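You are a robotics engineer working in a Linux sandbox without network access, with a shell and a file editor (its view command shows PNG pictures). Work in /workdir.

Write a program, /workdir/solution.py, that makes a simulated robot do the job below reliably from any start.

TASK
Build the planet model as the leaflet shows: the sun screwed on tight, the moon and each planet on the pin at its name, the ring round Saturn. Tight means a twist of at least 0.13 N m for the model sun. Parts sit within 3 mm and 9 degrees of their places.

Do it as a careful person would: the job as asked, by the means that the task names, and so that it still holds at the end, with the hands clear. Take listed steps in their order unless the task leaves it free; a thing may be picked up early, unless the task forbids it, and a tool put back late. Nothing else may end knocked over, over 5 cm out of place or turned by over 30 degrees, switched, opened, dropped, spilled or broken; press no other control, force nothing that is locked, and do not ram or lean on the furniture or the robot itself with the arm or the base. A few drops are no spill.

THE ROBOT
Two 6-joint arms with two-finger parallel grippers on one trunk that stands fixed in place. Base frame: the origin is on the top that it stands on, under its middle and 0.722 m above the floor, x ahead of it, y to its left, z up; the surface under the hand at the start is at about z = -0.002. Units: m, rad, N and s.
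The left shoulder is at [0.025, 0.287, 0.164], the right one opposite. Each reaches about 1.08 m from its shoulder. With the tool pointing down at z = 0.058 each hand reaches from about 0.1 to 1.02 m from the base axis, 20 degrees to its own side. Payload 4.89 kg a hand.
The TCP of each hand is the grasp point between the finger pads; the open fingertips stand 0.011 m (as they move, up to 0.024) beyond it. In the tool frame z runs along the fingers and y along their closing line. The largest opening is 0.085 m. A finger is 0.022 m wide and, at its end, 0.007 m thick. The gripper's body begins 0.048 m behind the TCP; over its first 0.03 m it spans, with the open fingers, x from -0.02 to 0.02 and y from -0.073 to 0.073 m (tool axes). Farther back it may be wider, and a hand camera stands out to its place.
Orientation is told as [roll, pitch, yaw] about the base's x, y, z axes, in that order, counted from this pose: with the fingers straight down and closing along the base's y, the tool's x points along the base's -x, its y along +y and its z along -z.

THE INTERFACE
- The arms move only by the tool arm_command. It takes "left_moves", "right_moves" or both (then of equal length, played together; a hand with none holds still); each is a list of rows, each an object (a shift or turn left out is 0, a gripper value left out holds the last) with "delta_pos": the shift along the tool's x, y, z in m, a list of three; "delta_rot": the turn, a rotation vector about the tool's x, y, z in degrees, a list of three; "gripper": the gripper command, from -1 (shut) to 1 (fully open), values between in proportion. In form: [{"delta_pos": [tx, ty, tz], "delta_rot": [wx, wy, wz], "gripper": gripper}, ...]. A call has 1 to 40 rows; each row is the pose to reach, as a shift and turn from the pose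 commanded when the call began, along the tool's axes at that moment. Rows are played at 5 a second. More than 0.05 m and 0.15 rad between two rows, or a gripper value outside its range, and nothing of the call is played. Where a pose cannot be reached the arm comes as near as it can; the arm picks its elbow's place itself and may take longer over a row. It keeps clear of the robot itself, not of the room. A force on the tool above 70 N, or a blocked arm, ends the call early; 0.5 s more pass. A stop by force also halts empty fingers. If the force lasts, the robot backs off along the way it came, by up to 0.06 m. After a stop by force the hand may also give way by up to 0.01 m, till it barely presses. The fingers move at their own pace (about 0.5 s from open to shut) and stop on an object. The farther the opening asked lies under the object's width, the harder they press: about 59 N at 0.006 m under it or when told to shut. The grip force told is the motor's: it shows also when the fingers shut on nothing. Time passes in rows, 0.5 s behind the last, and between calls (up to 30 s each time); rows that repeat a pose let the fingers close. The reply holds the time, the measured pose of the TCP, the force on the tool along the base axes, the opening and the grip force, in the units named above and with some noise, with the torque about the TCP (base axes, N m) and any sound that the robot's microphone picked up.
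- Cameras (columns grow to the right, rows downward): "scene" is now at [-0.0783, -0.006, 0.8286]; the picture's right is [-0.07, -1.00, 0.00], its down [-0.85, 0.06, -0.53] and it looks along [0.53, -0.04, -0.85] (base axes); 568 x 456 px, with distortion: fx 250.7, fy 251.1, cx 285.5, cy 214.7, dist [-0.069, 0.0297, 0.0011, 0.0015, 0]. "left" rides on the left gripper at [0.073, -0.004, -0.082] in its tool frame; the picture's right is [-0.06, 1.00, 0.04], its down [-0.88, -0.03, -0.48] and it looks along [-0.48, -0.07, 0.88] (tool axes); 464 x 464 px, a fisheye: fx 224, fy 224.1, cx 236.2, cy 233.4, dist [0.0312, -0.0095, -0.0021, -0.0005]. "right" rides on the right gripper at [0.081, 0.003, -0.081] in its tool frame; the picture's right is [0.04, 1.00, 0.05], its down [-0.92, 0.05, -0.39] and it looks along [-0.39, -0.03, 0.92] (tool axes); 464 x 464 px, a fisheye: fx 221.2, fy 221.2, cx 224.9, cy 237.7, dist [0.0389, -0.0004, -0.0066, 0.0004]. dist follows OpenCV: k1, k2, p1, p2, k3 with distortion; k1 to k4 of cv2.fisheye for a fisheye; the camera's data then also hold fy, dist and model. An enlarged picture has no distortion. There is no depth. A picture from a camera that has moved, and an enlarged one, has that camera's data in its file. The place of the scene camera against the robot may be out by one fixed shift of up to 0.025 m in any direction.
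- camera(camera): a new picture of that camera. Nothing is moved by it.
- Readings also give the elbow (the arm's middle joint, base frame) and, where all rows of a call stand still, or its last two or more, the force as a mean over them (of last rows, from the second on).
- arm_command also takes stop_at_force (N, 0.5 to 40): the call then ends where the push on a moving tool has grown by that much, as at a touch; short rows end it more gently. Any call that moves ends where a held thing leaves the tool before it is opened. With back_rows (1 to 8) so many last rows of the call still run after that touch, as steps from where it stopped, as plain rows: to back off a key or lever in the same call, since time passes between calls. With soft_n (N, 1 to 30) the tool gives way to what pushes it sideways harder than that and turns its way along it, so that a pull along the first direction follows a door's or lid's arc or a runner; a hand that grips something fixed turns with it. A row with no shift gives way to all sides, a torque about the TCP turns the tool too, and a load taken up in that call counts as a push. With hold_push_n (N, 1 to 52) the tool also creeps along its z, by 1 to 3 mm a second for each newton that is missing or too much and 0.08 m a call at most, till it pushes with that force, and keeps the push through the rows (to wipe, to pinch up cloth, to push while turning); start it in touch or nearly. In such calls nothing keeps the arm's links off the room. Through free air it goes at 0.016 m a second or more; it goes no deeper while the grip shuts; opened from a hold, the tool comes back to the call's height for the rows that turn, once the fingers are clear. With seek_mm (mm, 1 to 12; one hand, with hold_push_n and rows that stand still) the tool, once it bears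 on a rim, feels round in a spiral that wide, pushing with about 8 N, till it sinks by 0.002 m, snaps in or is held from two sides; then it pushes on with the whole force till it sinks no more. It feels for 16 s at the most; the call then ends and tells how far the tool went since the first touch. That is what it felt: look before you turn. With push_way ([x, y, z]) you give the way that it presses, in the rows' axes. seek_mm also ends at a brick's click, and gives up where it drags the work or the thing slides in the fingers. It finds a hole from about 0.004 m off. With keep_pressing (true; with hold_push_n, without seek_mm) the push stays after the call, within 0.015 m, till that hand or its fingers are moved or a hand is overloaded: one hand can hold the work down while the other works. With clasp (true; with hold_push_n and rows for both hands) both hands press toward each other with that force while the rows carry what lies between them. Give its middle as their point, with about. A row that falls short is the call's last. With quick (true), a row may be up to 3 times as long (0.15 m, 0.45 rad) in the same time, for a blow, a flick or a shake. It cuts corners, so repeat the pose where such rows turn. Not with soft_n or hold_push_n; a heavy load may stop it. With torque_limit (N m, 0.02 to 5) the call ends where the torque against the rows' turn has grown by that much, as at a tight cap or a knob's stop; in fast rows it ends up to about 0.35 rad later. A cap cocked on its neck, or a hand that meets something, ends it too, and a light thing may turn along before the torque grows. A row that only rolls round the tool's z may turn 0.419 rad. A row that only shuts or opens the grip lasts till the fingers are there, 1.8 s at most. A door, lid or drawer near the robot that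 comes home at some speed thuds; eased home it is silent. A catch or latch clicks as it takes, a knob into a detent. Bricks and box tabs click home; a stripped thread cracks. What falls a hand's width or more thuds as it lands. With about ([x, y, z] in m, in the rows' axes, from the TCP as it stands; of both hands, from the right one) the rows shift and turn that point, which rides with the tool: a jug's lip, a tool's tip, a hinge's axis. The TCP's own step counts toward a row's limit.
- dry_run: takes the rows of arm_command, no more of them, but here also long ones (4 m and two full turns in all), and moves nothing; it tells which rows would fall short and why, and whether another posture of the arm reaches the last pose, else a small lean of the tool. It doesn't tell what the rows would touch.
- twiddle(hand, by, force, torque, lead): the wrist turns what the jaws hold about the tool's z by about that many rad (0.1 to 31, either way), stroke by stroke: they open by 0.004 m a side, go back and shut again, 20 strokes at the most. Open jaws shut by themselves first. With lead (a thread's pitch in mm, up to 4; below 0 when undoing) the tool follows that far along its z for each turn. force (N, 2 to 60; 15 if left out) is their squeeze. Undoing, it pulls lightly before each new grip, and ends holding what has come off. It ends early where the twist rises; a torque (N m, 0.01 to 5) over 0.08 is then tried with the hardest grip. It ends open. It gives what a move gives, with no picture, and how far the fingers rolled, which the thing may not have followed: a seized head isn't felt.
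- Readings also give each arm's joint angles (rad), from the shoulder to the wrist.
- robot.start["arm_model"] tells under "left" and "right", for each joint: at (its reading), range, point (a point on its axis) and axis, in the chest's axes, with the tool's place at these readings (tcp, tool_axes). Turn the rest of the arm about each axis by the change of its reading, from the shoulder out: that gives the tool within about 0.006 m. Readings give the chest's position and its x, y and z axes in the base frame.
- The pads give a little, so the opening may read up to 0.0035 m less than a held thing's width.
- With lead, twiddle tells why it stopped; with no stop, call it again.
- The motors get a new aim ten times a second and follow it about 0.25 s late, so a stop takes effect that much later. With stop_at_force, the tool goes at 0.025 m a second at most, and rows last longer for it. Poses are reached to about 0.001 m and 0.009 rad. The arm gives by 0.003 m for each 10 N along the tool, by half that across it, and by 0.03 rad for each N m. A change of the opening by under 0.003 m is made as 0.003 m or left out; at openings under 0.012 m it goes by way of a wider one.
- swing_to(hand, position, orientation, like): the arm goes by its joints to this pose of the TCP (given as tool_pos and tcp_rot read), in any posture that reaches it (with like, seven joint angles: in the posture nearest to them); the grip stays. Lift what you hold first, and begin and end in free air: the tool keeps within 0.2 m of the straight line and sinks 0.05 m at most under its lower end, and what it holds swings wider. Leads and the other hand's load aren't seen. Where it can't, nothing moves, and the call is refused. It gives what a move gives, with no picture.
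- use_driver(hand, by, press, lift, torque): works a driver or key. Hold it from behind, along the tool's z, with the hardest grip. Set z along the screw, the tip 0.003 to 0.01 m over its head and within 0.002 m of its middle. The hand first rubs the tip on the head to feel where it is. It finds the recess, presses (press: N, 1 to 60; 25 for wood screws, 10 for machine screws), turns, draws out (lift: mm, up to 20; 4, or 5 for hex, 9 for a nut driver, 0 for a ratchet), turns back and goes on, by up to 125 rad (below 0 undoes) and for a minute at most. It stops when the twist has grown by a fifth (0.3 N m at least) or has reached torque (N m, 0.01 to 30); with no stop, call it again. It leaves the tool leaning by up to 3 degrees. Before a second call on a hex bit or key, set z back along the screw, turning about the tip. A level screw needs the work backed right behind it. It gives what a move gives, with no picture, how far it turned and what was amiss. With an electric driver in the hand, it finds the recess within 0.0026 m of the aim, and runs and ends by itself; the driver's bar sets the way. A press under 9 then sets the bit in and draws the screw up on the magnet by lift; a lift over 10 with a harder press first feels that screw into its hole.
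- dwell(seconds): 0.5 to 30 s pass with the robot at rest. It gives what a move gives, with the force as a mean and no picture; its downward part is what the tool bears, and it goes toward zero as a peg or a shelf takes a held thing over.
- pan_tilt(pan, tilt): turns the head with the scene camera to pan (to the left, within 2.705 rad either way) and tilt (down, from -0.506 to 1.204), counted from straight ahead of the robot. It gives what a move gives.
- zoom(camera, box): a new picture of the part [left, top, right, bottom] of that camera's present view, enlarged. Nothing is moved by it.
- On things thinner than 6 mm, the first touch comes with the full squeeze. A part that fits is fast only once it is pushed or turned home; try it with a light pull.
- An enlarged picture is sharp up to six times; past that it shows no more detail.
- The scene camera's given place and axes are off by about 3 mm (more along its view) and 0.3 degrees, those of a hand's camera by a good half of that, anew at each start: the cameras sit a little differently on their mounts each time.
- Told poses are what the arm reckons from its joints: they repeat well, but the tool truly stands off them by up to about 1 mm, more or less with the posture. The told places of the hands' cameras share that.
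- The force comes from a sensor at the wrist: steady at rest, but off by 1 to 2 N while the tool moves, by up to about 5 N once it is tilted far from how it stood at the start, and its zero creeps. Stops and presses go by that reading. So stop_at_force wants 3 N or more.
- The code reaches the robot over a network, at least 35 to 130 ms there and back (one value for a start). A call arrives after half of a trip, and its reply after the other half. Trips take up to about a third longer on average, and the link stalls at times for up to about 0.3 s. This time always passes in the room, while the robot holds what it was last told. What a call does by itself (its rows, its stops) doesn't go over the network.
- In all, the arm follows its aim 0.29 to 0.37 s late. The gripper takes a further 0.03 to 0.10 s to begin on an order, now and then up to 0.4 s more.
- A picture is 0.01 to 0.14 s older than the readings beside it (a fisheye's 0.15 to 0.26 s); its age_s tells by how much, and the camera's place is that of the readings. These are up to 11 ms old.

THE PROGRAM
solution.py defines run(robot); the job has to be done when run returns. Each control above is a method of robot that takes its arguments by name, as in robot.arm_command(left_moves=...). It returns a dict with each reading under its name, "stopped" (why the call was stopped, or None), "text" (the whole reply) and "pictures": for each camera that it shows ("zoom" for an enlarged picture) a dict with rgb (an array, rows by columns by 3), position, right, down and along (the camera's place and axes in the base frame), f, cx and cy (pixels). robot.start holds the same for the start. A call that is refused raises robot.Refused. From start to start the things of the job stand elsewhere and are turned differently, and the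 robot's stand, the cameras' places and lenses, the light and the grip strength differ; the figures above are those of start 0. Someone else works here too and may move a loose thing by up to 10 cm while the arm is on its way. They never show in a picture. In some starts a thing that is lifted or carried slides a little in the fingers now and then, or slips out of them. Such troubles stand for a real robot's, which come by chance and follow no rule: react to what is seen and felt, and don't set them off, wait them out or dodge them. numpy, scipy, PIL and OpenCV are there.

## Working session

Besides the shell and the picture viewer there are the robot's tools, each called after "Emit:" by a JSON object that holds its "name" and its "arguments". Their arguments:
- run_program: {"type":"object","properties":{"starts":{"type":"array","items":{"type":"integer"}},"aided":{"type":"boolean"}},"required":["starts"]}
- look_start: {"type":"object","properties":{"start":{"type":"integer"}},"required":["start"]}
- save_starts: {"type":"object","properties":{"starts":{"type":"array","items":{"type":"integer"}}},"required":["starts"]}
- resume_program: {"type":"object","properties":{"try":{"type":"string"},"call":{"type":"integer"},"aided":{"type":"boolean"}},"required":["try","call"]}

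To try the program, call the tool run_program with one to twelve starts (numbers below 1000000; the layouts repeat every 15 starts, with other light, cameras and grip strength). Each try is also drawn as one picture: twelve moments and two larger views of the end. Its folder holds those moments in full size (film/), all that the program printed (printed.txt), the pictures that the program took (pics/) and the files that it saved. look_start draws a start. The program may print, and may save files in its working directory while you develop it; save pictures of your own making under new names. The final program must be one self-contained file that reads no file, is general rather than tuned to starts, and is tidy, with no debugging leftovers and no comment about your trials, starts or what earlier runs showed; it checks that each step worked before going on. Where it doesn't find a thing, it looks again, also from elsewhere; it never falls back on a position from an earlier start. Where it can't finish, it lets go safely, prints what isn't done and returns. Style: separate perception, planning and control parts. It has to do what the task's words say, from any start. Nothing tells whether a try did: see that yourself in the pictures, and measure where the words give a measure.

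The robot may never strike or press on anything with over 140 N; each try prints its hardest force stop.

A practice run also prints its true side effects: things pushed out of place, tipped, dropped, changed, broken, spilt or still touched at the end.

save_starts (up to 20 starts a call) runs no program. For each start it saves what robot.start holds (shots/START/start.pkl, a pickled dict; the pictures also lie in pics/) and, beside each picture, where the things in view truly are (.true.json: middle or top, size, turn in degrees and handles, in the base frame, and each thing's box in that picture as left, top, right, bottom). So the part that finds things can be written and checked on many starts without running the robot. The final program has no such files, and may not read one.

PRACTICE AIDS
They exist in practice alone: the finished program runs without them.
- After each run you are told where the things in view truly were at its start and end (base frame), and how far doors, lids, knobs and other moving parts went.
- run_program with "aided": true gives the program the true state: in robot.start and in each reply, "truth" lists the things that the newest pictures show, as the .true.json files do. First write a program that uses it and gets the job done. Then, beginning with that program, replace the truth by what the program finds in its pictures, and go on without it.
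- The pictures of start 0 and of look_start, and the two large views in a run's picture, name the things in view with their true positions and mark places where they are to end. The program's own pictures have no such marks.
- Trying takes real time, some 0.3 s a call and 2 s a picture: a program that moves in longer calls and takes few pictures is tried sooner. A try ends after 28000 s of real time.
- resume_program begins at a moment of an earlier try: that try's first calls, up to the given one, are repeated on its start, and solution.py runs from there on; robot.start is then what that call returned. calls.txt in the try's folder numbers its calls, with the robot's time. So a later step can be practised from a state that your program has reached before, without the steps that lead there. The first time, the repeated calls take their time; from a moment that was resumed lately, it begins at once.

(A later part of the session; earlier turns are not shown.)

View /workdir/pics/m_scene.png

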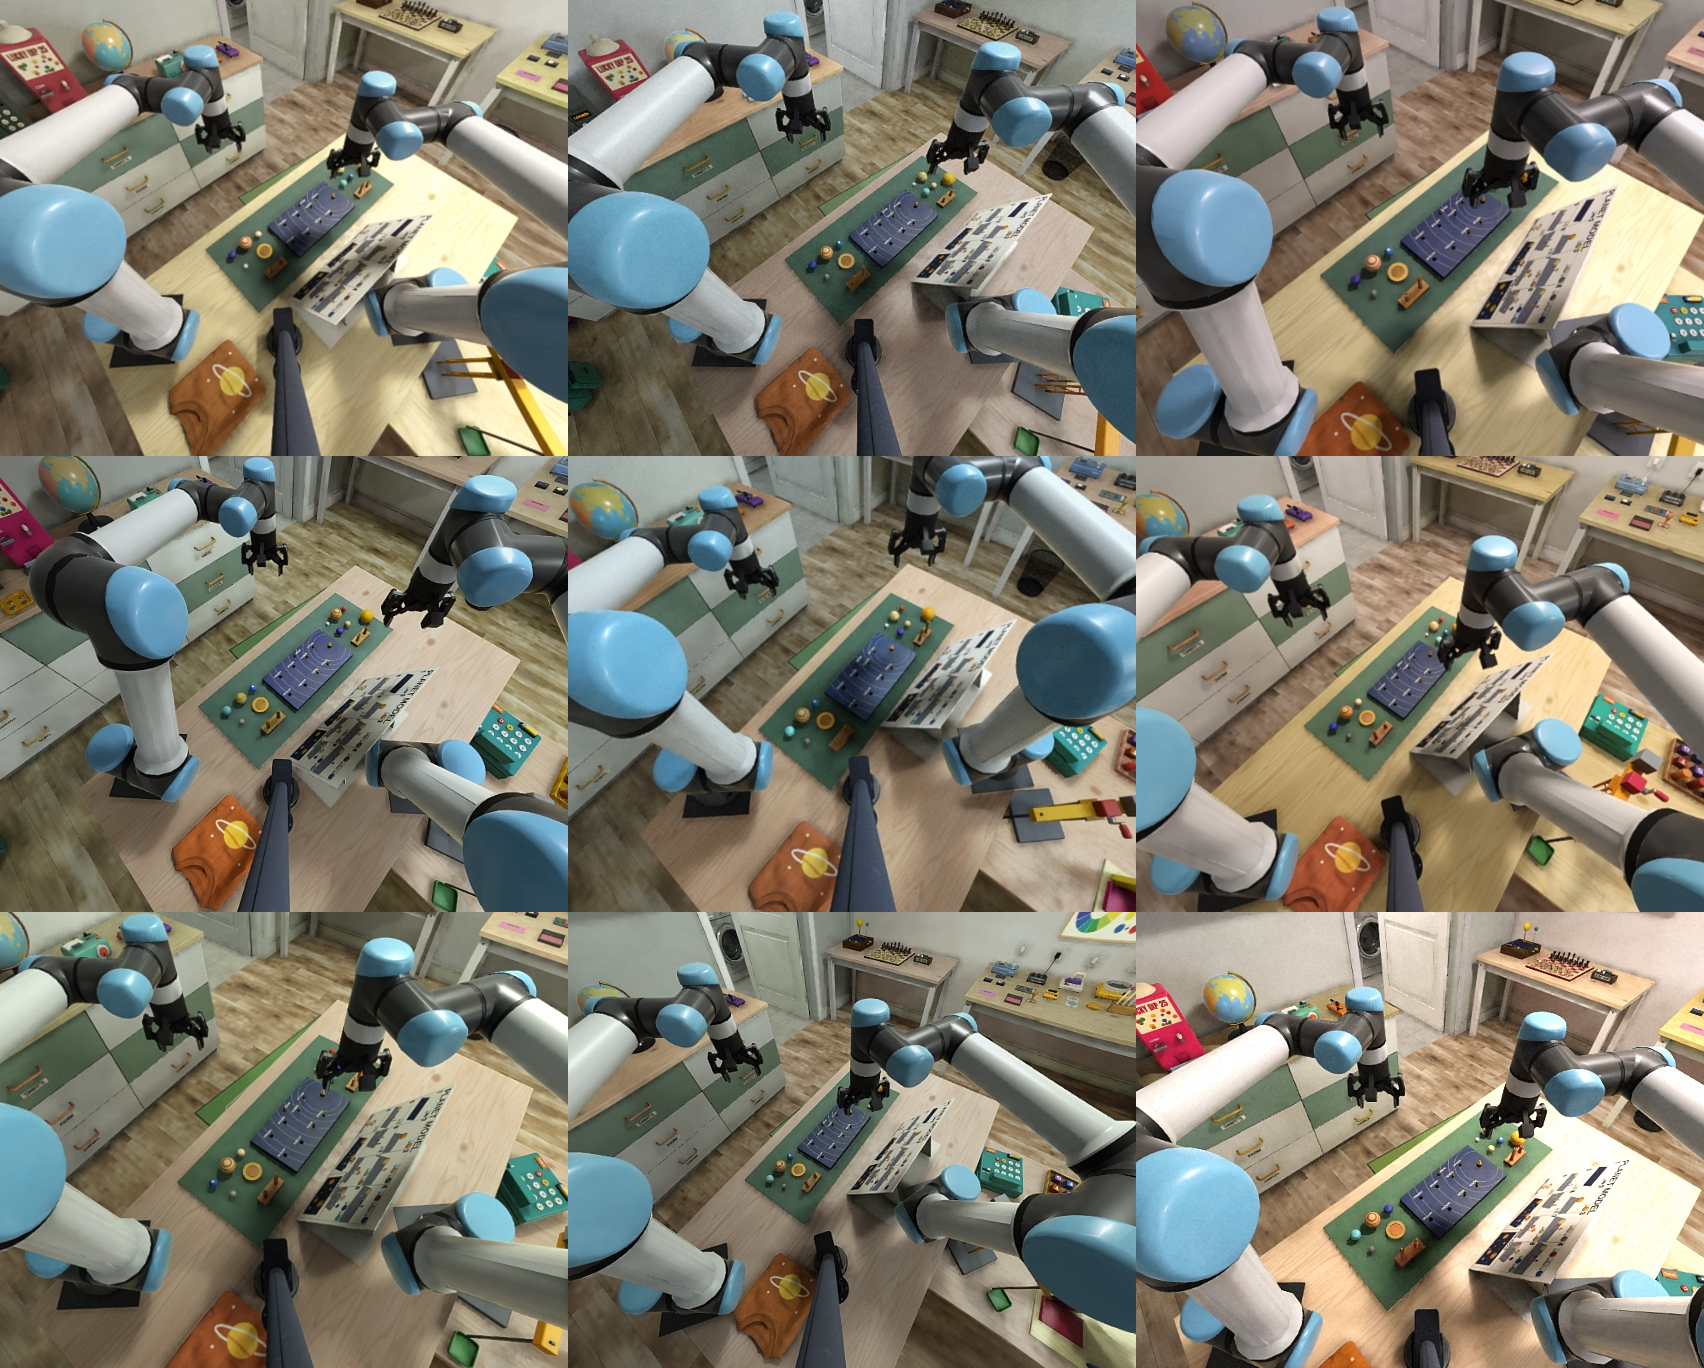

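View /workdir/pics/m_right.png

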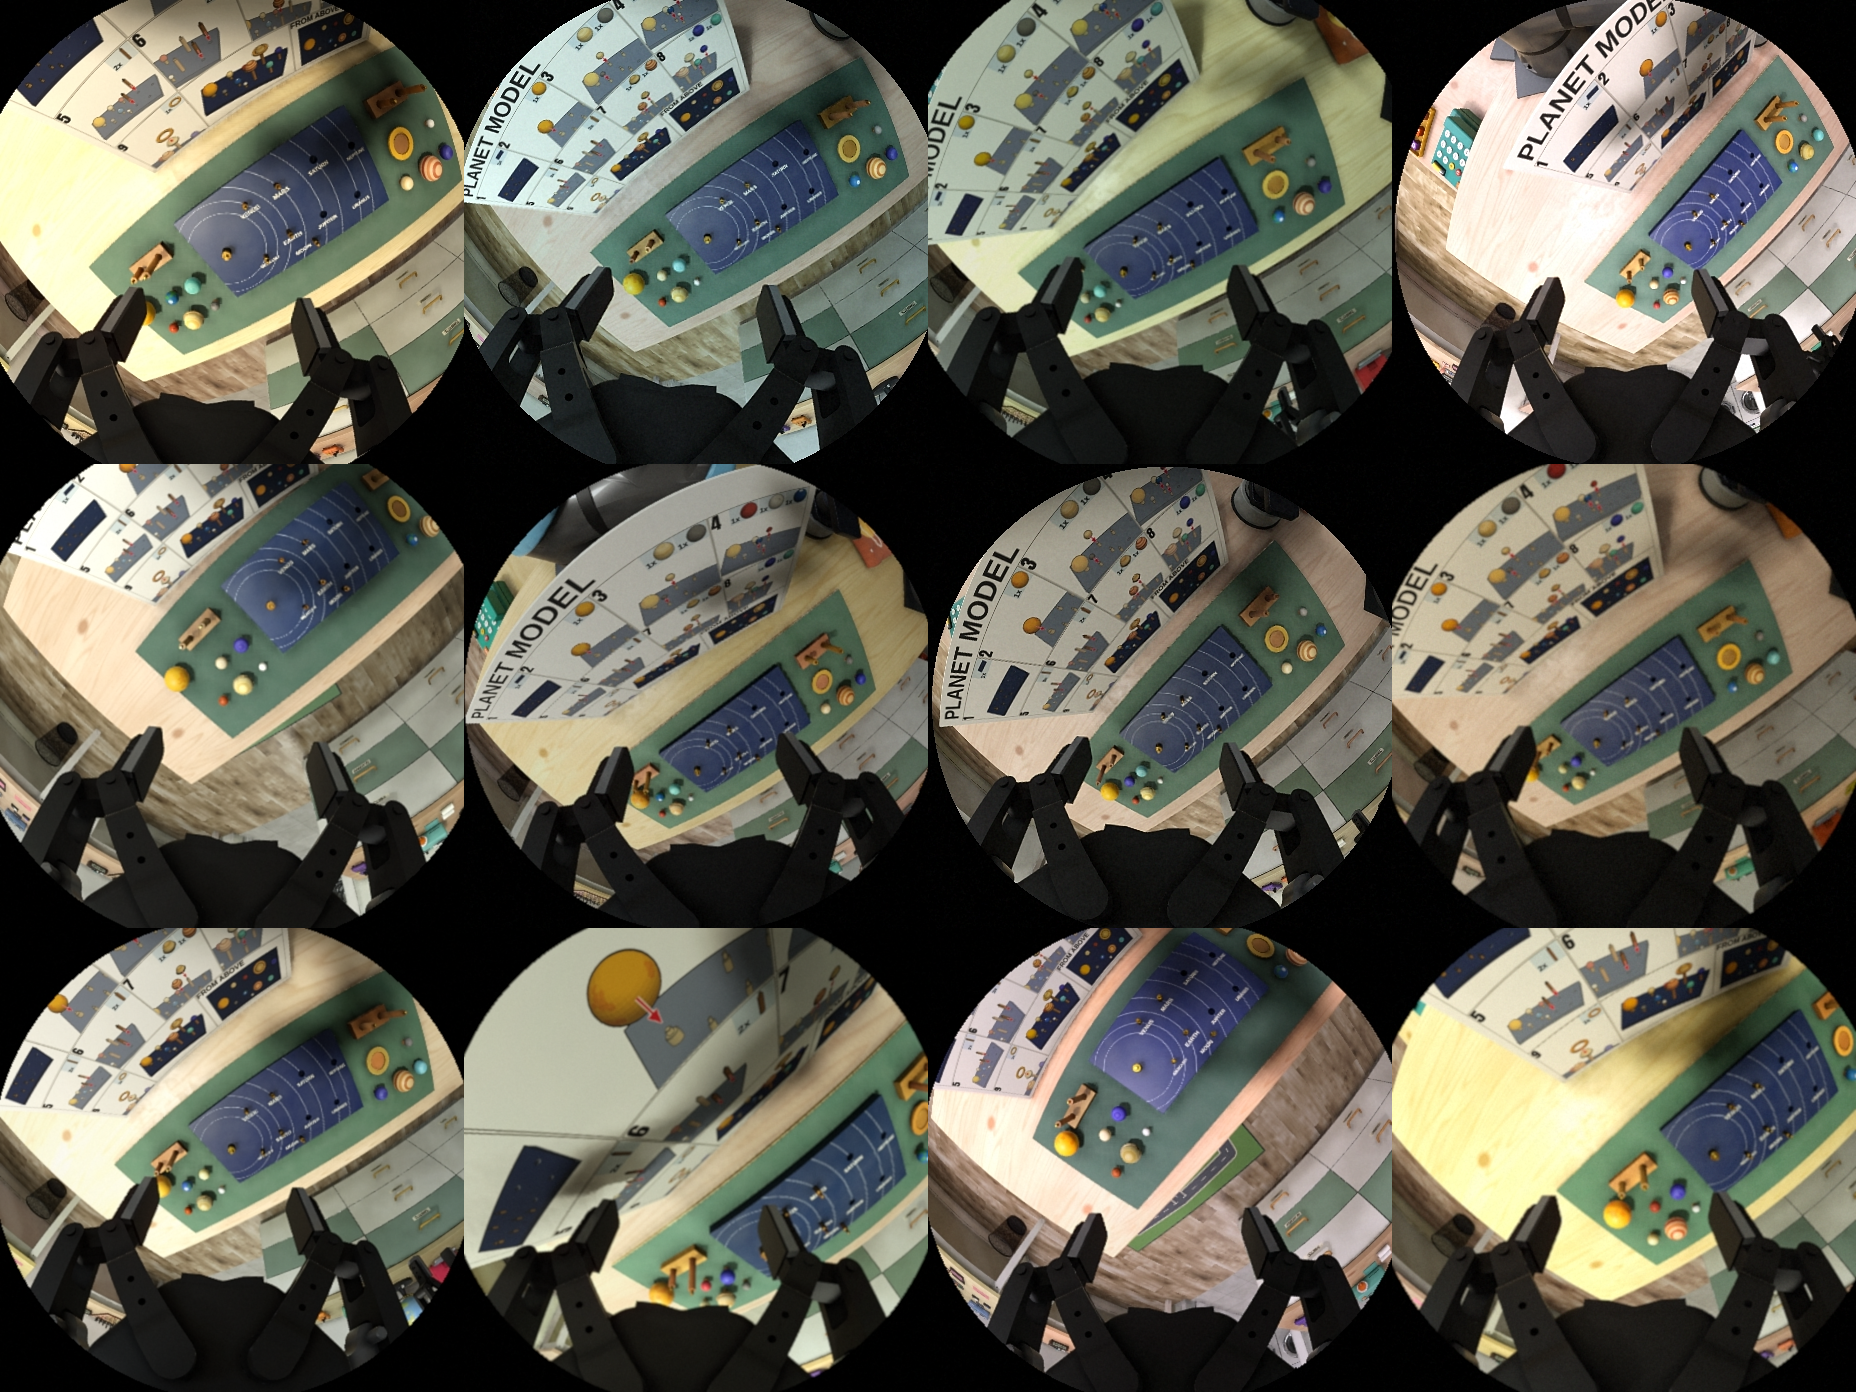

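```bash
cd /workdir; cat > solution.py <<'E'
import numpy as np, time
def run(robot):
    print([m for m in dir(robot) if not m.startswith('_')])
    print(robot.start.get('truth'))
    for cam,box in [('right',[0,0,290,230]),('right',[0,60,130,190]),('right',[80,0,210,130]),('right',[160,0,290,130]),('right',[60,110,190,240]),('right',[120,70,250,200]),
        ('right',[195,110,380,295]),('right',[140,215,250,325]),('right',[345,85,455,195]),('scene',[215,150,410,325]),('scene',[280,190,375,270]),('scene',[335,165,395,215]),('scene',[235,235,305,295])]:
        r=robot.zoom(camera=cam,box=box)
        print(r['text'])
        print({k:{a:(b if a!='rgb' else b.shape) for a,b in v.items()} for k,v in r['pictures'].items()})
E
```

```text
(no output)
```

Emit:
{"name": "run_program", "arguments": {"starts": [1], "aided": true}}

```text
start 1: the program ran to its end; ended at 1 s after 13 calls; force stops 0; side effects: none; picture: runs/003_start1/film.png
truly, at the start (base frame, m): model mercury middle [0.23, 0.123, 0.014], turned 36.0 degrees; model venus middle [0.629, -0.311, 0.017], turned 70.0 degrees; model earth middle [0.354, 0.083, 0.018], turned 11.0 degrees; model moon middle [0.64, -0.228, 0.013], turned 151.0 degrees; model mars middle [0.716, -0.311, 0.016], turned -155.0 degrees; long rod middle [0.206, 0.034, 0.043], turned 139.0 degrees; model jupiter middle [0.314, 0.126, 0.028], turned 136.0 degrees; long rod middle [0.239, -0.002, 0.043], turned 108.0 degrees; model saturn middle [0.676, -0.268, 0.024], turned -99.0 degrees; planet ring middle [0.291, 0.057, 0.009], turned -61.0 degrees; short rod middle [0.545, -0.335, 0.03], turned 112.0 degrees; model uranus middle [0.593, -0.271, 0.02], turned -33.0 degrees; short rod middle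 [0.578, -0.371, 0.03], turned -91.0 degrees; model neptune middle [0.271, 0.173, 0.02], turned 41.0 degrees; model sun middle [0.661, -0.381, 0.024], turned 56.0 degrees; leaflet middle [0.29, -0.386, 0.123], turned 133.0 degrees
truly, at the end (base frame, m): model mercury middle [0.23, 0.123, 0.014], turned 36.0 degrees; model venus middle [0.629, -0.311, 0.017], turned 70.0 degrees; model earth middle [0.354, 0.083, 0.018], turned 11.0 degrees; model moon middle [0.64, -0.228, 0.013], turned 151.0 degrees; model mars middle [0.716, -0.311, 0.016], turned -155.0 degrees; long rod middle [0.206, 0.034, 0.043], turned 139.0 degrees; model jupiter middle [0.314, 0.126, 0.028], turned 136.0 degrees; long rod middle [0.239, -0.002, 0.043], turned 108.0 degrees; model saturn middle [0.676, -0.268, 0.024], turned -99.0 degrees; planet ring middle [0.291, 0.057, 0.009], turned -61.0 degrees; short rod middle [0.545, -0.335, 0.03], turned 112.0 degrees; model uranus middle [0.593, -0.271, 0.02], turned -33.0 degrees; short rod middle [0.578, -0.371, 0.03], turned -91.0 degrees; model neptune middle [0.271, 0.173, 0.02], turned 41.0 degrees; model sun middle [0.661, -0.381, 0.024], turned 56.0 degrees; leaflet middle [0.29, -0.386, 0.123], turned 133.0 degrees
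times; it has an f, cx and cy of its own
{'zoom': {'position': array([ 0.3299, -0.2334,  0.4163]), 'right': array([-0.0901,  0.9948, -0.0468]), 'down': array([0.9094, 0.1013, 0.4035]), 'along': array([ 0.4061, -0.0062, -0.9138]), 'f': 516.7, 'cx': 398.9, 'cy': 544.8, 'age_s': 0.183, 'rgb': (464, 464, 3)}}
1.95 times; it has an f, cx and cy of its own
{'zoom': {'position': array([ 0.33  , -0.2335,  0.4163]), 'right': array([-0.0901,  0.9948, -0.0468]), 'down': array([0.9094, 0.1014, 0.4035]), 'along': array([ 0.4061, -0.0062, -0.9138]), 'f': 411.0, 'cx': 85.4, 'cy': 317.4, 'age_s': 0.2, 'rgb': (464, 464, 3)}}
3.77 times; it has an f, cx and cy of its own
{'zoom': {'position': array([ 0.33  , -0.2335,  0.4163]), 'right': array([-0.0901,  0.9948, -0.0468]), 'down': array([0.9094, 0.1014, 0.4035]), 'along': array([ 0.4061, -0.0062, -0.9138]), 'f': 793.1, 'cx': 400.0, 'cy': 71.0, 'age_s': 0.183, 'rgb': (464, 464, 3)}}
1.13 times; it has an f, cx and cy of its own
{'zoom': {'position': array([ 0.33  , -0.2335,  0.4163]), 'right': array([-0.0901,  0.9948, -0.0469]), 'down': array([0.9094, 0.1014, 0.4035]), 'along': array([ 0.4061, -0.0063, -0.9138]), 'f': 238.2, 'cx': -47.1, 'cy': 510.7, 'age_s': 0.209, 'rgb': (464, 464, 3)}}
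2.55 times; it has an f, cx and cy of its own
{'zoom': {'position': array([-0.0796, -0.0013,  0.827 ]), 'right': array([-0.0155, -0.9999,  0.    ]), 'down': array([-0.8587,  0.0133, -0.5123]), 'along': array([ 0.5122, -0.0079, -0.8588]), 'f': 632.9, 'cx': 226.5, 'cy': 204.0, 'age_s': 0.037, 'rgb': (453, 568, 3)}}
5.65 times; it has an f, cx and cy of its own
{'zoom': {'position': array([-0.0796, -0.0013,  0.827 ]), 'right': array([-0.0155, -0.9999,  0.    ]), 'down': array([-0.8587,  0.0133, -0.5123]), 'along': array([ 0.5122, -0.0079, -0.8588]), 'f': 1402.9, 'cx': 75.2, 'cy': 220.3, 'age_s': 0.02, 'rgb': (453, 568, 3)}}
8.94 times; it has an f, cx and cy of its own
{'zoom': {'position': array([-0.0796, -0.0013,  0.827 ]), 'right': array([-0.0155, -0.9999,  0.    ]), 'down': array([-0.8587,  0.0133, -0.5123]), 'along': array([ 0.5122, -0.0079, -0.8588]), 'f': 2219.3, 'cx': -385.7, 'cy': 576.8, 'age_s': 0.037, 'rgb': (453, 568, 3)}}
7.55 times; it has an f, cx and cy of its own
{'zoom': {'position': array([-0.0796, -0.0013,  0.827 ]), 'right': array([-0.0155, -0.9999,  0.    ]), 'down': array([-0.8587,  0.0133, -0.5123]), 'along': array([ 0.5122, -0.0079, -0.8588]), 'f': 1874.0, 'cx': 443.2, 'cy': -45.8, 'age_s': 0.02, 'rgb': (453, 568, 3)}}
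```

```bash
cd /workdir; ls runs/003_start1 runs/003_start1/pics; head -c 600 runs/003_start1/printed.txt; cat runs/003_start1/calls.txt
cat > mont.py <<'E'
import sys,glob
from PIL import Image, ImageDraw
def mont(files,out,cols=3,size=None):
    ims=[Image.open(f).convert('RGB') for f in files]
    if size: ims=[i.resize((size,int(size*i.height/i.width)),Image.LANCZOS) for i in ims]
    w=max(i.width for i in ims);h=max(i.height for i in ims)
    W=Image.new('RGB',(w*cols,h*((len(ims)+cols-1)//cols)))
    for k,i in enumerate(ims):
        ImageDraw.Draw(i).text((3,3),files[k].split('/')[-1],fill=(255,0,255))
        W.paste(i,(w*(k%cols),h*(k//cols)))
    W.save(out)
if __name__=='__main__':
    mont(sys.argv[4:],sys.argv[1],int(sys.argv[2]),int(sys.argv[3]) or None)
E
f=($(ls runs/003_start1/pics/*zoom*.png)); python3 mont.py pics/a.png 3 0 ${f[@]:0:9};python3 mont.py pics/b.png 2 0 ${f[@]:9:4}
```

```text
runs/003_start1:
calls.txt
film
film.png
pics
printed.txt
solution.py

runs/003_start1/pics:
000_left.json
000_left.png
000_right.json
000_right.png
000_scene.json
000_scene.png
001_zoom.json
001_zoom.png
002_zoom.json
002_zoom.png
003_zoom.json
003_zoom.png
004_zoom.json
004_zoom.png
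005_zoom.json
005_zoom.png
006_zoom.json
006_zoom.png
007_zoom.json
007_zoom.png
008_zoom.json
008_zoom.png
009_zoom.json
009_zoom.png
010_zoom.json
010_zoom.png
011_zoom.json
011_zoom.png
012_zoom.json
012_zoom.png
013_zoom.json
013_zoom.png
['Refused', 'start']
[{'name': 'model mercury', 'centre': [0.23, 0.123, 0.014], 'size': [0.018, 0.018, 0.017], 'yaw': 36.0, 'tilt': 0, 'foot_top_z': [0.006, 0.023]}, {'name': 'model venus', 'centre': [0.629, -0.311, 0.017], 'size': [0.024, 0.024, 0.023], 'yaw': 70.0, 'tilt': 0, 'foot_top_z': [0.006, 0.029]}, {'name': 'model earth', 'centre': [0.354, 0.083, 0.018], 'size': [0.026, 0.026, 0.025], 'yaw': 11.0, 'tilt': 0, 'foot_top_z': [0.006, 0.031]}, {'name': 'model moon', 'centre': [0.64, -0.228, 0.013], 'size': [0.016, 0.016, 0.013], 'yaw': 151.0, 'tilt': 0, 'foot_top_z': [0.006, 0.02]}, {'nam1 0.1 s zoom
2 0.1 s zoom
3 0.1 s zoom
4 0.2 s zoom
5 0.2 s zoom
6 0.3 s zoom
7 0.3 s zoom
8 0.4 s zoom
9 0.5 s zoom
10 0.5 s zoom
11 0.6 s zoom
12 0.6 s zoom
13 0.7 s zoom
```

View /workdir/pics/a.png

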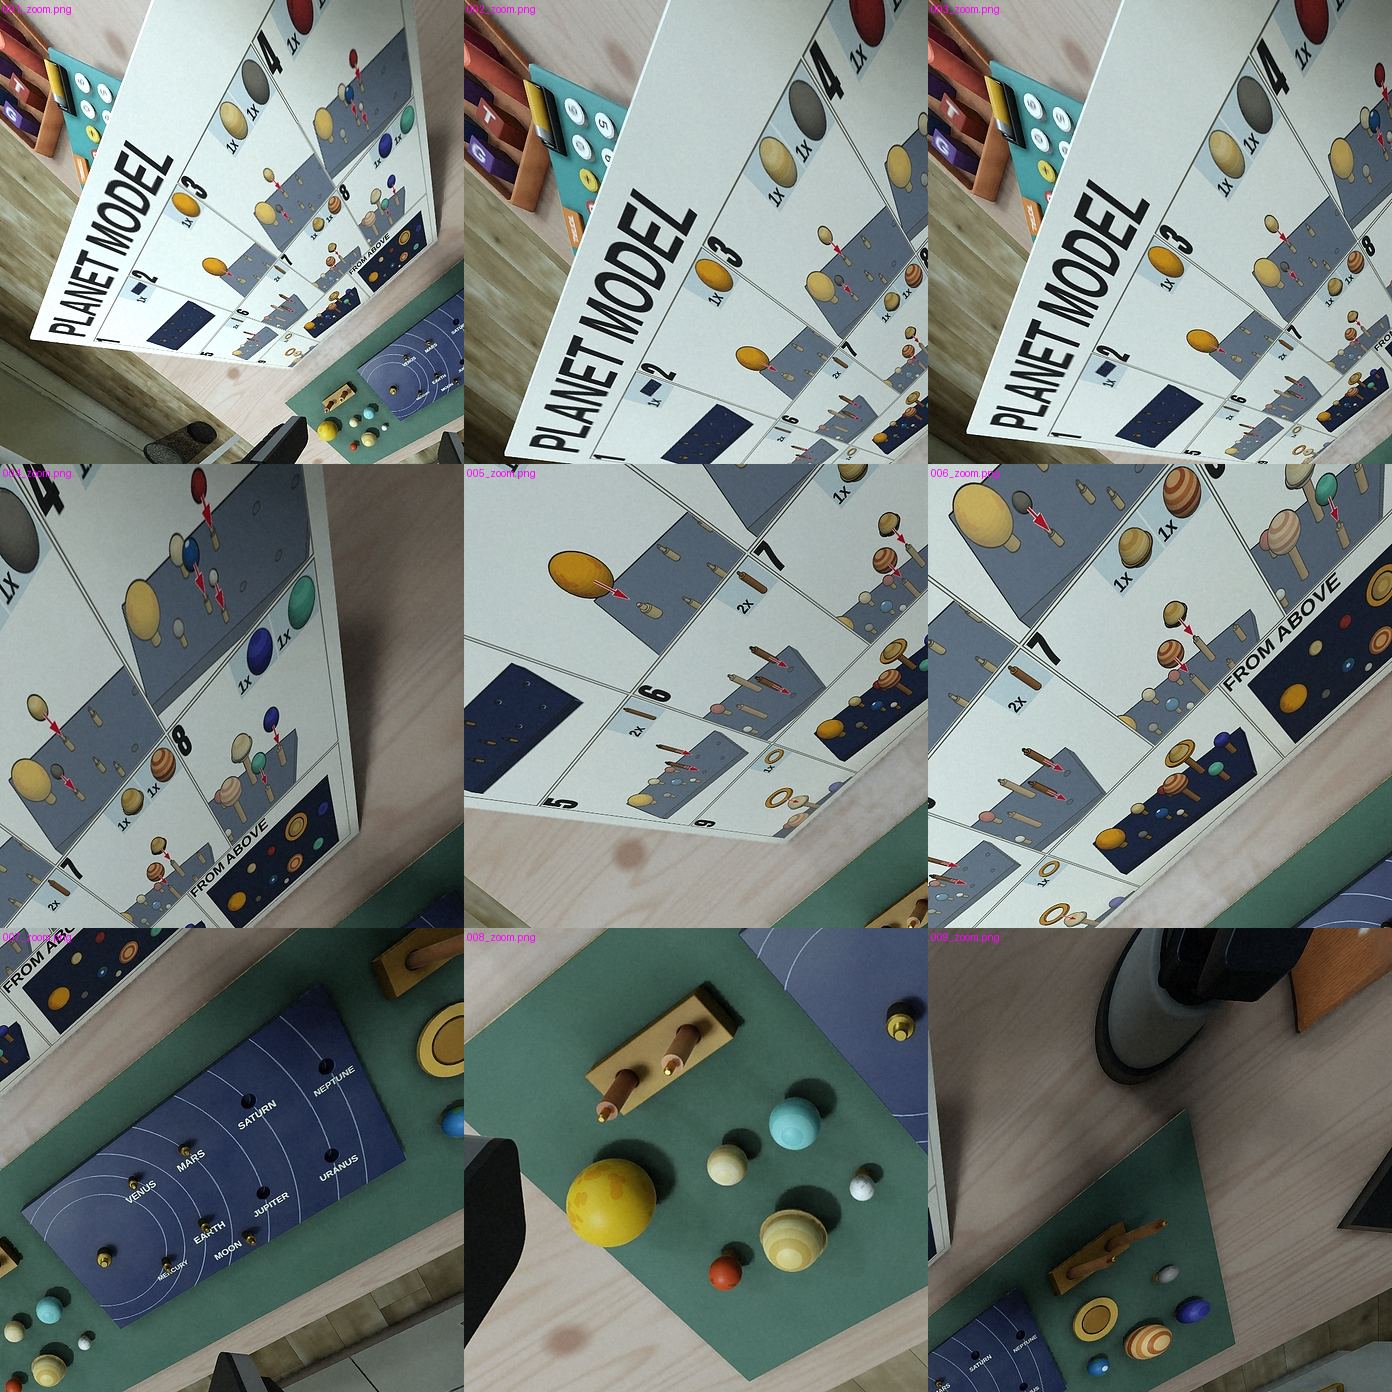

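View /workdir/pics/b.png

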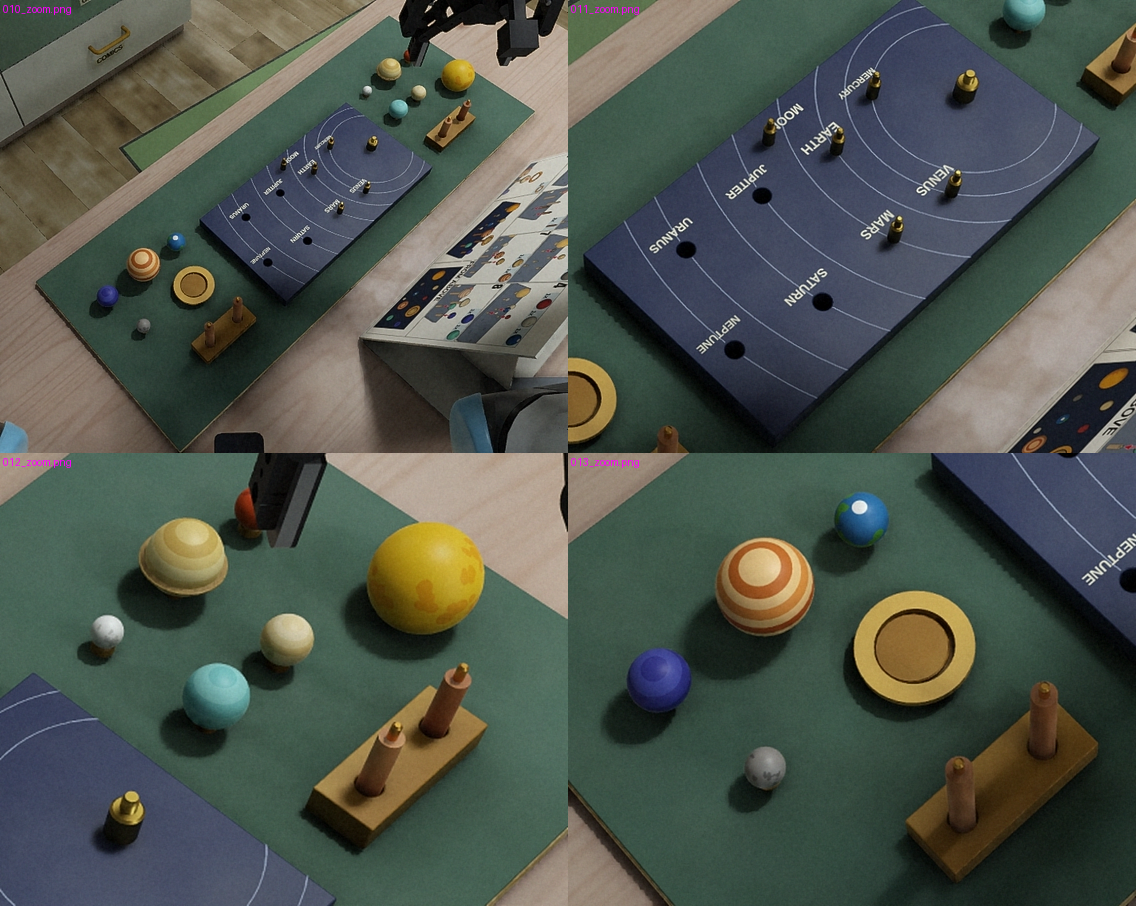

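```bash
cd /workdir; mkdir -p dev; cat > dev/lib0.py <<'E'
import numpy as np, time, pickle, cv2
from scipy.spatial.transform import Rotation as Rot
R0=np.diag([-1.,1,-1])
def down(yaw,pitch=0,roll=0): return Rot.from_euler('xyz',[roll,pitch,yaw]).as_matrix()@R0
def camR(p): return np.array([p['right'],p['down'],p['along']],float).T
def project(p,X):
    c=(np.atleast_2d(X)-p['position'])@camR(p)
    if p.get('model')=='fisheye':
        r=np.hypot(c[:,0],c[:,1]);th=np.arctan2(r,c[:,2]);k=p['dist']
        d=th*(1+k[0]*th**2+k[1]*th**4+k[2]*th**6+k[3]*th**8)/np.maximum(r,1e-9)
        x,y=c[:,0]*d,c[:,1]*d
    else:
        x,y=c[:,0]/c[:,2],c[:,1]/c[:,2]
        if 'dist' in p:
            k1,k2,p1,p2,k3=p['dist'];r2=x*x+y*y;g=1+k1*r2+k2*r2**2+k3*r2**3
            x,y=x*g+2*p1*x*y+p2*(r2+2*x*x),y*g+p1*(r2+2*y*y)+2*p2*x*y
    return np.c_[p['f']*x+p['cx'],p.get('fy',p['f'])*y+p['cy']]
class Bot:
    def __init__(s,robot):
        s.r=robot;s.last=robot.start;s.mount={};s.intr={}
        for h in('left','right'):
            src=robot.start if h in robot.start.get('pictures',{}) else robot.camera(camera=h)
            p=src['pictures'][h];t,R=s.pose(h)
            s.mount[h]=(R.T@(p['position']-t),R.T@camR(p));s.intr[h]={k:v for k,v in p.items() if k!='rgb'}
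    def pose(s,h):
        return np.array(s.last[h+'_tool_pos']),Rot.from_euler('xyz',s.last[h+'_tcp_rot']).as_matrix()@R0
    def call(s,name,**k):
        r=getattr(s.r,name)(**k)
        if 'left_tool_pos' in r: s.last=r
        return r
    def rows(s,h,pos,R=None,g=None,step=0.045,hold=0):
        t,Rc=s.pose(h)
        if R is None:R=Rc
        d=Rc.T@(np.array(pos)-t);w=Rot.from_matrix(Rc.T@R).as_rotvec()
        n=int(max(1,np.ceil(np.linalg.norm(d)/step),np.ceil(np.linalg.norm(w)/0.14)))
        rows=[{'delta_pos':(d*min(i,n)/n).tolist(),'delta_rot':np.degrees(w*min(i,n)/n).tolist()} for i in range(1,n+1+hold)]
        if g is not None:
            for r in rows:r['gripper']=g
        return rows
    def move(s,h,pos,R=None,g=None,step=0.045,hold=0,**k):
        return s.call('arm_command',**{h+'_moves':s.rows(h,pos,R,g,step,hold)},**k)
    def grip(s,h,w,n=1):
        return s.call('arm_command',**{h+'_moves':[{'gripper':float(np.clip(w/0.085*2-1,-1,1))}]*n})
    def cam(s,h):
        t,R=s.pose(h);p=dict(s.intr[h]);p['position']=t+R@s.mount[h][0];C=R@s.mount[h][1]
        p['right'],p['down'],p['along']=C.T;return p
    def zoom(s,h,X,rad):
        p=s.cam(h);d=np.array(X)-p['position'];d/=np.linalg.norm(d);a=np.cross(d,p['down']);a/=np.linalg.norm(a);b=np.cross(d,a)
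        uv=project(p,[X+rad*(a*np.cos(t)+b*np.sin(t)) for t in np.arange(12)*np.pi/6])
        box=np.clip(np.r_[uv.min(0),uv.max(0)],0,463).round().astype(int).tolist()
        r=s.call('zoom',camera=h,box=box);z=r['pictures']['zoom']
        print('zoom',h,box,z['f'],z['cx'],z['cy'],project(z,X).round())
        return z
    def show(s,h,tag=''):
        l=s.last;print(tag,l['time'],l[h+'_tool_pos'],l[h+'_tcp_rot'],'F',l[h+'_contact_force'],'T',l[h+'_ft_torque'],'w',l[h+'_gripper_width'],l[h+'_gripper_force'],l['stopped'])
def thing(tr,n): return [t for t in tr if t['name']==n]
E
cat > dev/e1.py <<'E'
def run(robot):
    b=Bot(robot);tr=robot.start['truth']
    t0=time.time()
    r=b.move('right',[0.55,-0.5,0.35],down(0));print(time.time()-t0,r['text'],list(r['pictures']),list(r));b.show('right')
    a=np.radians(133);u=np.array([np.cos(a),np.sin(a),0]);v=np.array([-u[1],u[0],0]);c=np.array([0.435,-0.13,0])
    L=np.array(thing(tr,'leaflet')[0]['centre'])
    yaw=a+np.pi/2-2*np.pi
    P=L-0.22*v;P[2]=0.2
    r=b.move('left',P,down(yaw,-0.75));b.show('left',P)
    b.call('camera',camera='left')
    b.zoom('left',L,0.2)
    for du in(-0.13,0,0.13):
        for k in (0.05,-0.06):
            b.zoom('left',L+u*du+np.array([0,0,k])+v*k*0.55,0.07)
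    for P,y in ((c-0.0*v+[0,0,0.15],yaw),(c+0.05*u+[0,0,0.15],yaw+np.pi/2),):
        r=b.move('left',P,down(y));b.show('left',(P,y))
        r=b.move('left',P,down(y));b.show('left',(P,y))
        t0=time.time();r=b.call('camera',camera='left');print(time.time()-t0,list(r))
        b.zoom('left',c,0.16)
    P=c-0.07*u+[0,0,0.085];b.move('left',P,down(yaw+np.pi/2));b.show('left',P)
    b.call('camera',camera='left')
    b.zoom('left',c-0.115*u+[0,0,0.03],0.03)
    for w in (0.06,0.04,0.02,0):
        b.grip('left',w);b.show('left',w);b.call('camera',camera='left')
    b.move('left',[0.25,0.05,0.5],down(0,0.9))
    for w in (0.085,0.05,0.02):
        b.grip('left',w)
        uv=project(robot.start['pictures']['scene'],b.pose('left')[0]-0.06*b.pose('left')[1][:,2])[0]
        b.call('zoom',camera='scene',box=[uv[0]-70,uv[1]-60,uv[0]+70,uv[1]+60]);b.show('left')
    b.move('left',[0.25,0.05,0.5],down(0,0.9)@Rot.from_rotvec([0,0,np.pi/2]).as_matrix())
    b.call('zoom',camera='scene',box=[uv[0]-70,uv[1]-60,uv[0]+70,uv[1]+60]);b.show('left')
E
cat dev/lib0.py dev/e1.py > solution.py
```

```text
(no output)
```

Emit:
{"name": "run_program", "arguments": {"starts": [1], "aided": true}}

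```text
start 1: the program ran to its end; ended at 31 s after 38 calls; force stops 0; side effects: sky leaflet is still touched; picture: runs/004_start1/film.png
truly, at the start (base frame, m): model mercury middle [0.23, 0.123, 0.014], turned 36.0 degrees; model venus middle [0.629, -0.311, 0.017], turned 70.0 degrees; model earth middle [0.354, 0.083, 0.018], turned 11.0 degrees; model moon middle [0.64, -0.228, 0.013], turned 151.0 degrees; model mars middle [0.716, -0.311, 0.016], turned -155.0 degrees; long rod middle [0.206, 0.034, 0.043], turned 139.0 degrees; model jupiter middle [0.314, 0.126, 0.028], turned 136.0 degrees; long rod middle [0.239, -0.002, 0.043], turned 108.0 degrees; model saturn middle [0.676, -0.268, 0.024], turned -99.0 degrees; planet ring middle [0.291, 0.057, 0.009], turned -61.0 degrees; short rod middle [0.545, -0.335, 0.03], turned 112.0 degrees; model uranus middle [0.593, -0.271, 0.02], turned -33.0 degrees; short rod middle [0.578, -0.371, 0.03], turned -91.0 degrees; model neptune middle [0.271, 0.173, 0.02], turned 41.0 degrees; model sun middle [0.661, -0.381, 0.024], turned 56.0 degrees; leaflet middle [0.29, -0.386, 0.123], turned 133.0 degrees
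truly, at the end (base frame, m): model mercury middle [0.23, 0.123, 0.014], turned 36.0 degrees; model venus middle [0.629, -0.311, 0.017], turned 70.0 degrees; model earth middle [0.354, 0.083, 0.018], turned 11.0 degrees; model moon middle [0.64, -0.228, 0.013], turned 151.0 degrees; model mars middle [0.716, -0.311, 0.016], turned -155.0 degrees; long rod middle [0.206, 0.034, 0.043], turned 139.0 degrees; model jupiter middle [0.314, 0.126, 0.028], turned 136.0 degrees; long rod middle [0.239, -0.002, 0.043], turned 108.0 degrees; model saturn middle [0.676, -0.268, 0.024], turned -99.0 degrees; planet ring middle [0.291, 0.057, 0.009], turned -61.0 degrees; short rod middle [0.545, -0.335, 0.03], turned 112.0 degrees; model uranus middle [0.593, -0.271, 0.02], turned -33.0 degrees; short rod middle [0.578, -0.371, 0.03], turned -91.0 degrees; model neptune middle [0.271, 0.173, 0.02], turned 41.0 degrees; model sun middle [0.661, -0.381, 0.024], turned 56.0 degrees; leaflet middle [0.334, -0.38, 0.126], turned 127.0 degrees
222.]]
zoom left [267, 239, 341, 313] 1006.6 -185.0 -32.1 [[203. 210.]]
zoom left [277, 169, 356, 249] 929.1 -220.0 352.0 [[198. 244.]]
zoom left [197, 233, 273, 309] 1139.1 206.9 -13.5 [[226. 217.]]
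zoom left [200, 160, 283, 242] 1050.4 171.8 399.5 [[224. 240.]]
zoom left [129, 226, 202, 299] 1076.0 622.4 37.5 [[254. 216.]]
zoom left [127, 156, 206, 235] 986.6 588.6 431.6 [[254. 248.]]
(array([ 0.435, -0.13 ,  0.15 ]), np.float64(-2.3911010752322315)) 8.8 [0.4351, -0.1301, 0.151] [0.004, 0.002, -2.388] F [-0.1, -0.3, 0.4] T [0.04, -0.03, 0.0] w 0.085 0.1 None
(array([ 0.435, -0.13 ,  0.15 ]), np.float64(-2.3911010752322315)) 9.7 [0.435, -0.1303, 0.1494] [-0.003, -0.002, -2.395] F [0.1, -0.1, 0.0] T [0.0, 0.01, 0.01] w 0.085 0.1 None
0.8060252666473389 ['stopped', 'text', 'taken', 'truth', 'pictures']
zoom left [125, 72, 360, 307] 276.4 202.4 328.8 [[218. 274.]]
(array([ 0.40090008, -0.09343231,  0.15      ]), np.float64(-0.8203047484373349)) 12.9 [0.4014, -0.0935, 0.1499] [0.0, -0.005, -0.818] F [0.5, -0.6, 0.5] T [0.07, 0.07, 0.0] w 0.085 0.0 None
(array([ 0.40090008, -0.09343231,  0.15      ]), np.float64(-0.8203047484373349)) 13.8 [0.4002, -0.0934, 0.15] [0.0, 0.007, -0.82] F [0.3, 0.1, 0.3] T [-0.03, 0.04, 0.0] w 0.085 0.0 None
0.6600387096405029 ['stopped', 'text', 'taken', 'truth', 'pictures']
zoom left [130, 119, 348, 337] 342.3 211.4 238.8 [[225. 235.]]
[ 0.48273989 -0.18119476  0.085     ] 15.4 [0.4839, -0.1812, 0.0851] [0.002, 0.001, -0.82] F [0.1, -0.1, -0.2] T [-0.02, 0.03, -0.01] w 0.085 0.0 None
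zoom left [201, 240, 265, 304] 1361.0 217.1 -64.4 [[238. 221.]]
0.06 16.6 [0.4837, -0.1813, 0.0848] [0.0, -0.001, -0.82] F [0.2, 0.3, 0.3] T [-0.06, 0.04, -0.01] w 0.0605 0.0 None
0.04 17.8 [0.4837, -0.1813, 0.0847] [0.0, -0.001, -0.82] F [-0.1, 0.2, 0.3] T [-0.07, -0.01, 0.01] w 0.0406 0.0 None
0.02 18.9 [0.4837, -0.1813, 0.0847] [0.0, -0.001, -0.82] F [0.1, 0.2, 0.3] T [-0.04, 0.04, 0.0] w 0.0203 0.1 None
0 20.1 [0.4837, -0.1813, 0.0847] [0.0, -0.001, -0.82] F [0.2, 0.1, 0.4] T [-0.04, 0.04, 0.0] w 0.0 38.1 None
 25.0 [0.249, 0.0503, 0.4996] [0.003, 0.897, 0.002] F [0.0, 2.0, 0.5] T [-0.15, -0.02, 0.28] w 0.0846 0.1 None
 26.1 [0.249, 0.0503, 0.4996] [0.003, 0.897, 0.002] F [-0.1, 2.3, 0.7] T [-0.17, -0.04, 0.32] w 0.0499 0.1 None
 27.3 [0.2491, 0.0503, 0.4996] [0.003, 0.897, 0.002] F [0.0, 2.0, 0.5] T [-0.16, 0.0, 0.28] w 0.0199 0.1 None
 30.5 [0.2496, 0.0504, 0.5006] [-0.899, 0.0, -1.574] F [0.0, 1.9, 0.1] T [-0.15, 0.04, 0.29] w 0.0199 0.1 None
```

View /workdir/runs/004_start1/film.png

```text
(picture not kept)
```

```bash
cd /workdir; head -30 runs/004_start1/printed.txt; ls runs/004_start1/pics; f=($(ls runs/004_start1/pics/*.png | tail -n +4)); python3 mont.py pics/a.png 4 0 ${f[@]:0:8};python3 mont.py pics/b.png 4 0 ${f[@]:8:16}
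```

```text
2.0658438205718994 time: 2.1
left_tool_pos: [0.5374, 0.1621, 0.3367]
left_tcp_rot: [0.0, 0.0, 0.002]
left_contact_force: [-0.2, 0.1, 0.1]
left_ft_torque: [-0.02, -0.02, 0.0]
left_gripper_width: 0.085
left_gripper_force: 0.0
left_joint angles: [0.244, 0.079, 0.0, 1.515, 1.595, 1.571, 0.246]
left_elbow: [0.0911, 0.4049, 0.5879]
right_tool_pos: [0.5497, -0.5008, 0.3496]
right_tcp_rot: [0.003, 0.0, 0.0]
right_contact_force: [-0.8, 1.0, 0.3]
right_ft_torque: [-0.15, -0.1, 0.0]
right_gripper_width: 0.085
right_gripper_force: 0.1
right_joint angles: [-0.438, -0.033, 0.0, 1.595, 1.56, 1.567, -0.44]
right_elbow: [0.0499, -0.4077, 0.589]
right joints allow a turn about the tool's z of: [3.491, -2.618]
chest position: [-0.0, -0.0, 0.1641]
chest axes: [[1.0, 0.0, 0.0], [0.0, 1.0, 0.0], [0.0, 0.0, 1.0]]
head pan, tilt: [-0.016, 1.033] [] ['stopped', 'text', 'time', 'left_tool_pos', 'left_tcp_rot', 'left_contact_force', 'left_ft_torque', 'left_gripper_width', 'left_gripper_force', 'left_joint angles', 'left_elbow', 'right_tool_pos', 'right_tcp_rot', 'right_contact_force', 'right_ft_torque', 'right_gripper_width', 'right_gripper_force', 'right_joint angles', 'right_elbow', "right joints allow a turn about the tool's z of", 'chest position', 'chest axes', 'head pan, tilt', 'truth', 'pictures']
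 2.1 [0.5497, -0.5008, 0.3496] [0.003, 0.0, 0.0] F [-0.8, 1.0, 0.3] T [-0.15, -0.1, 0.0] w 0.085 0.1 None
[ 0.45089781 -0.23596036  0.2       ] 6.4 [0.4507, -0.2357, 0.1997] [-0.002, -0.752, -2.39] F [0.8, 1.5, 0.4] T [-0.11, 0.08, 0.11] w 0.085 0.0 None
zoom left [132, 135, 344, 347] 354.1 213.3 204.8 [[225. 222.]]
zoom left [267, 239, 341, 313] 1006.6 -185.0 -32.1 [[203. 210.]]
zoom left [277, 169, 356, 249] 929.1 -220.0 352.0 [[198. 244.]]
zoom left [197, 233, 273, 309] 1139.1 206.9 -13.5 [[226. 217.]]
zoom left [200, 160, 283, 242] 1050.4 171.8 399.5 [[224. 240.]]
zoom left [129, 226, 202, 299] 1076.0 622.4 37.5 [[254. 216.]]
zoom left [127, 156, 206, 235] 986.6 588.6 431.6 [[254. 248.]]
000_left.json
000_left.png
000_right.json
000_right.png
000_scene.json
000_scene.png
004_left.json
004_left.png
005_zoom.json
005_zoom.png
006_zoom.json
006_zoom.png
007_zoom.json
007_zoom.png
008_zoom.json
008_zoom.png
009_zoom.json
009_zoom.png
010_zoom.json
010_zoom.png
011_zoom.json
011_zoom.png
014_left.json
014_left.png
015_zoom.json
015_zoom.png
019_left.json
019_left.png
020_zoom.json
020_zoom.png
022_left.json
022_left.png
023_zoom.json
023_zoom.png
025_left.json
025_left.png
027_left.json
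027_left.png
030_left.json
030_left.png
032_left.json
032_left.png
036_zoom.json
036_zoom.png
038_zoom.json
038_zoom.png
040_zoom.json
040_zoom.png
043_zoom.json
043_zoom.png
```

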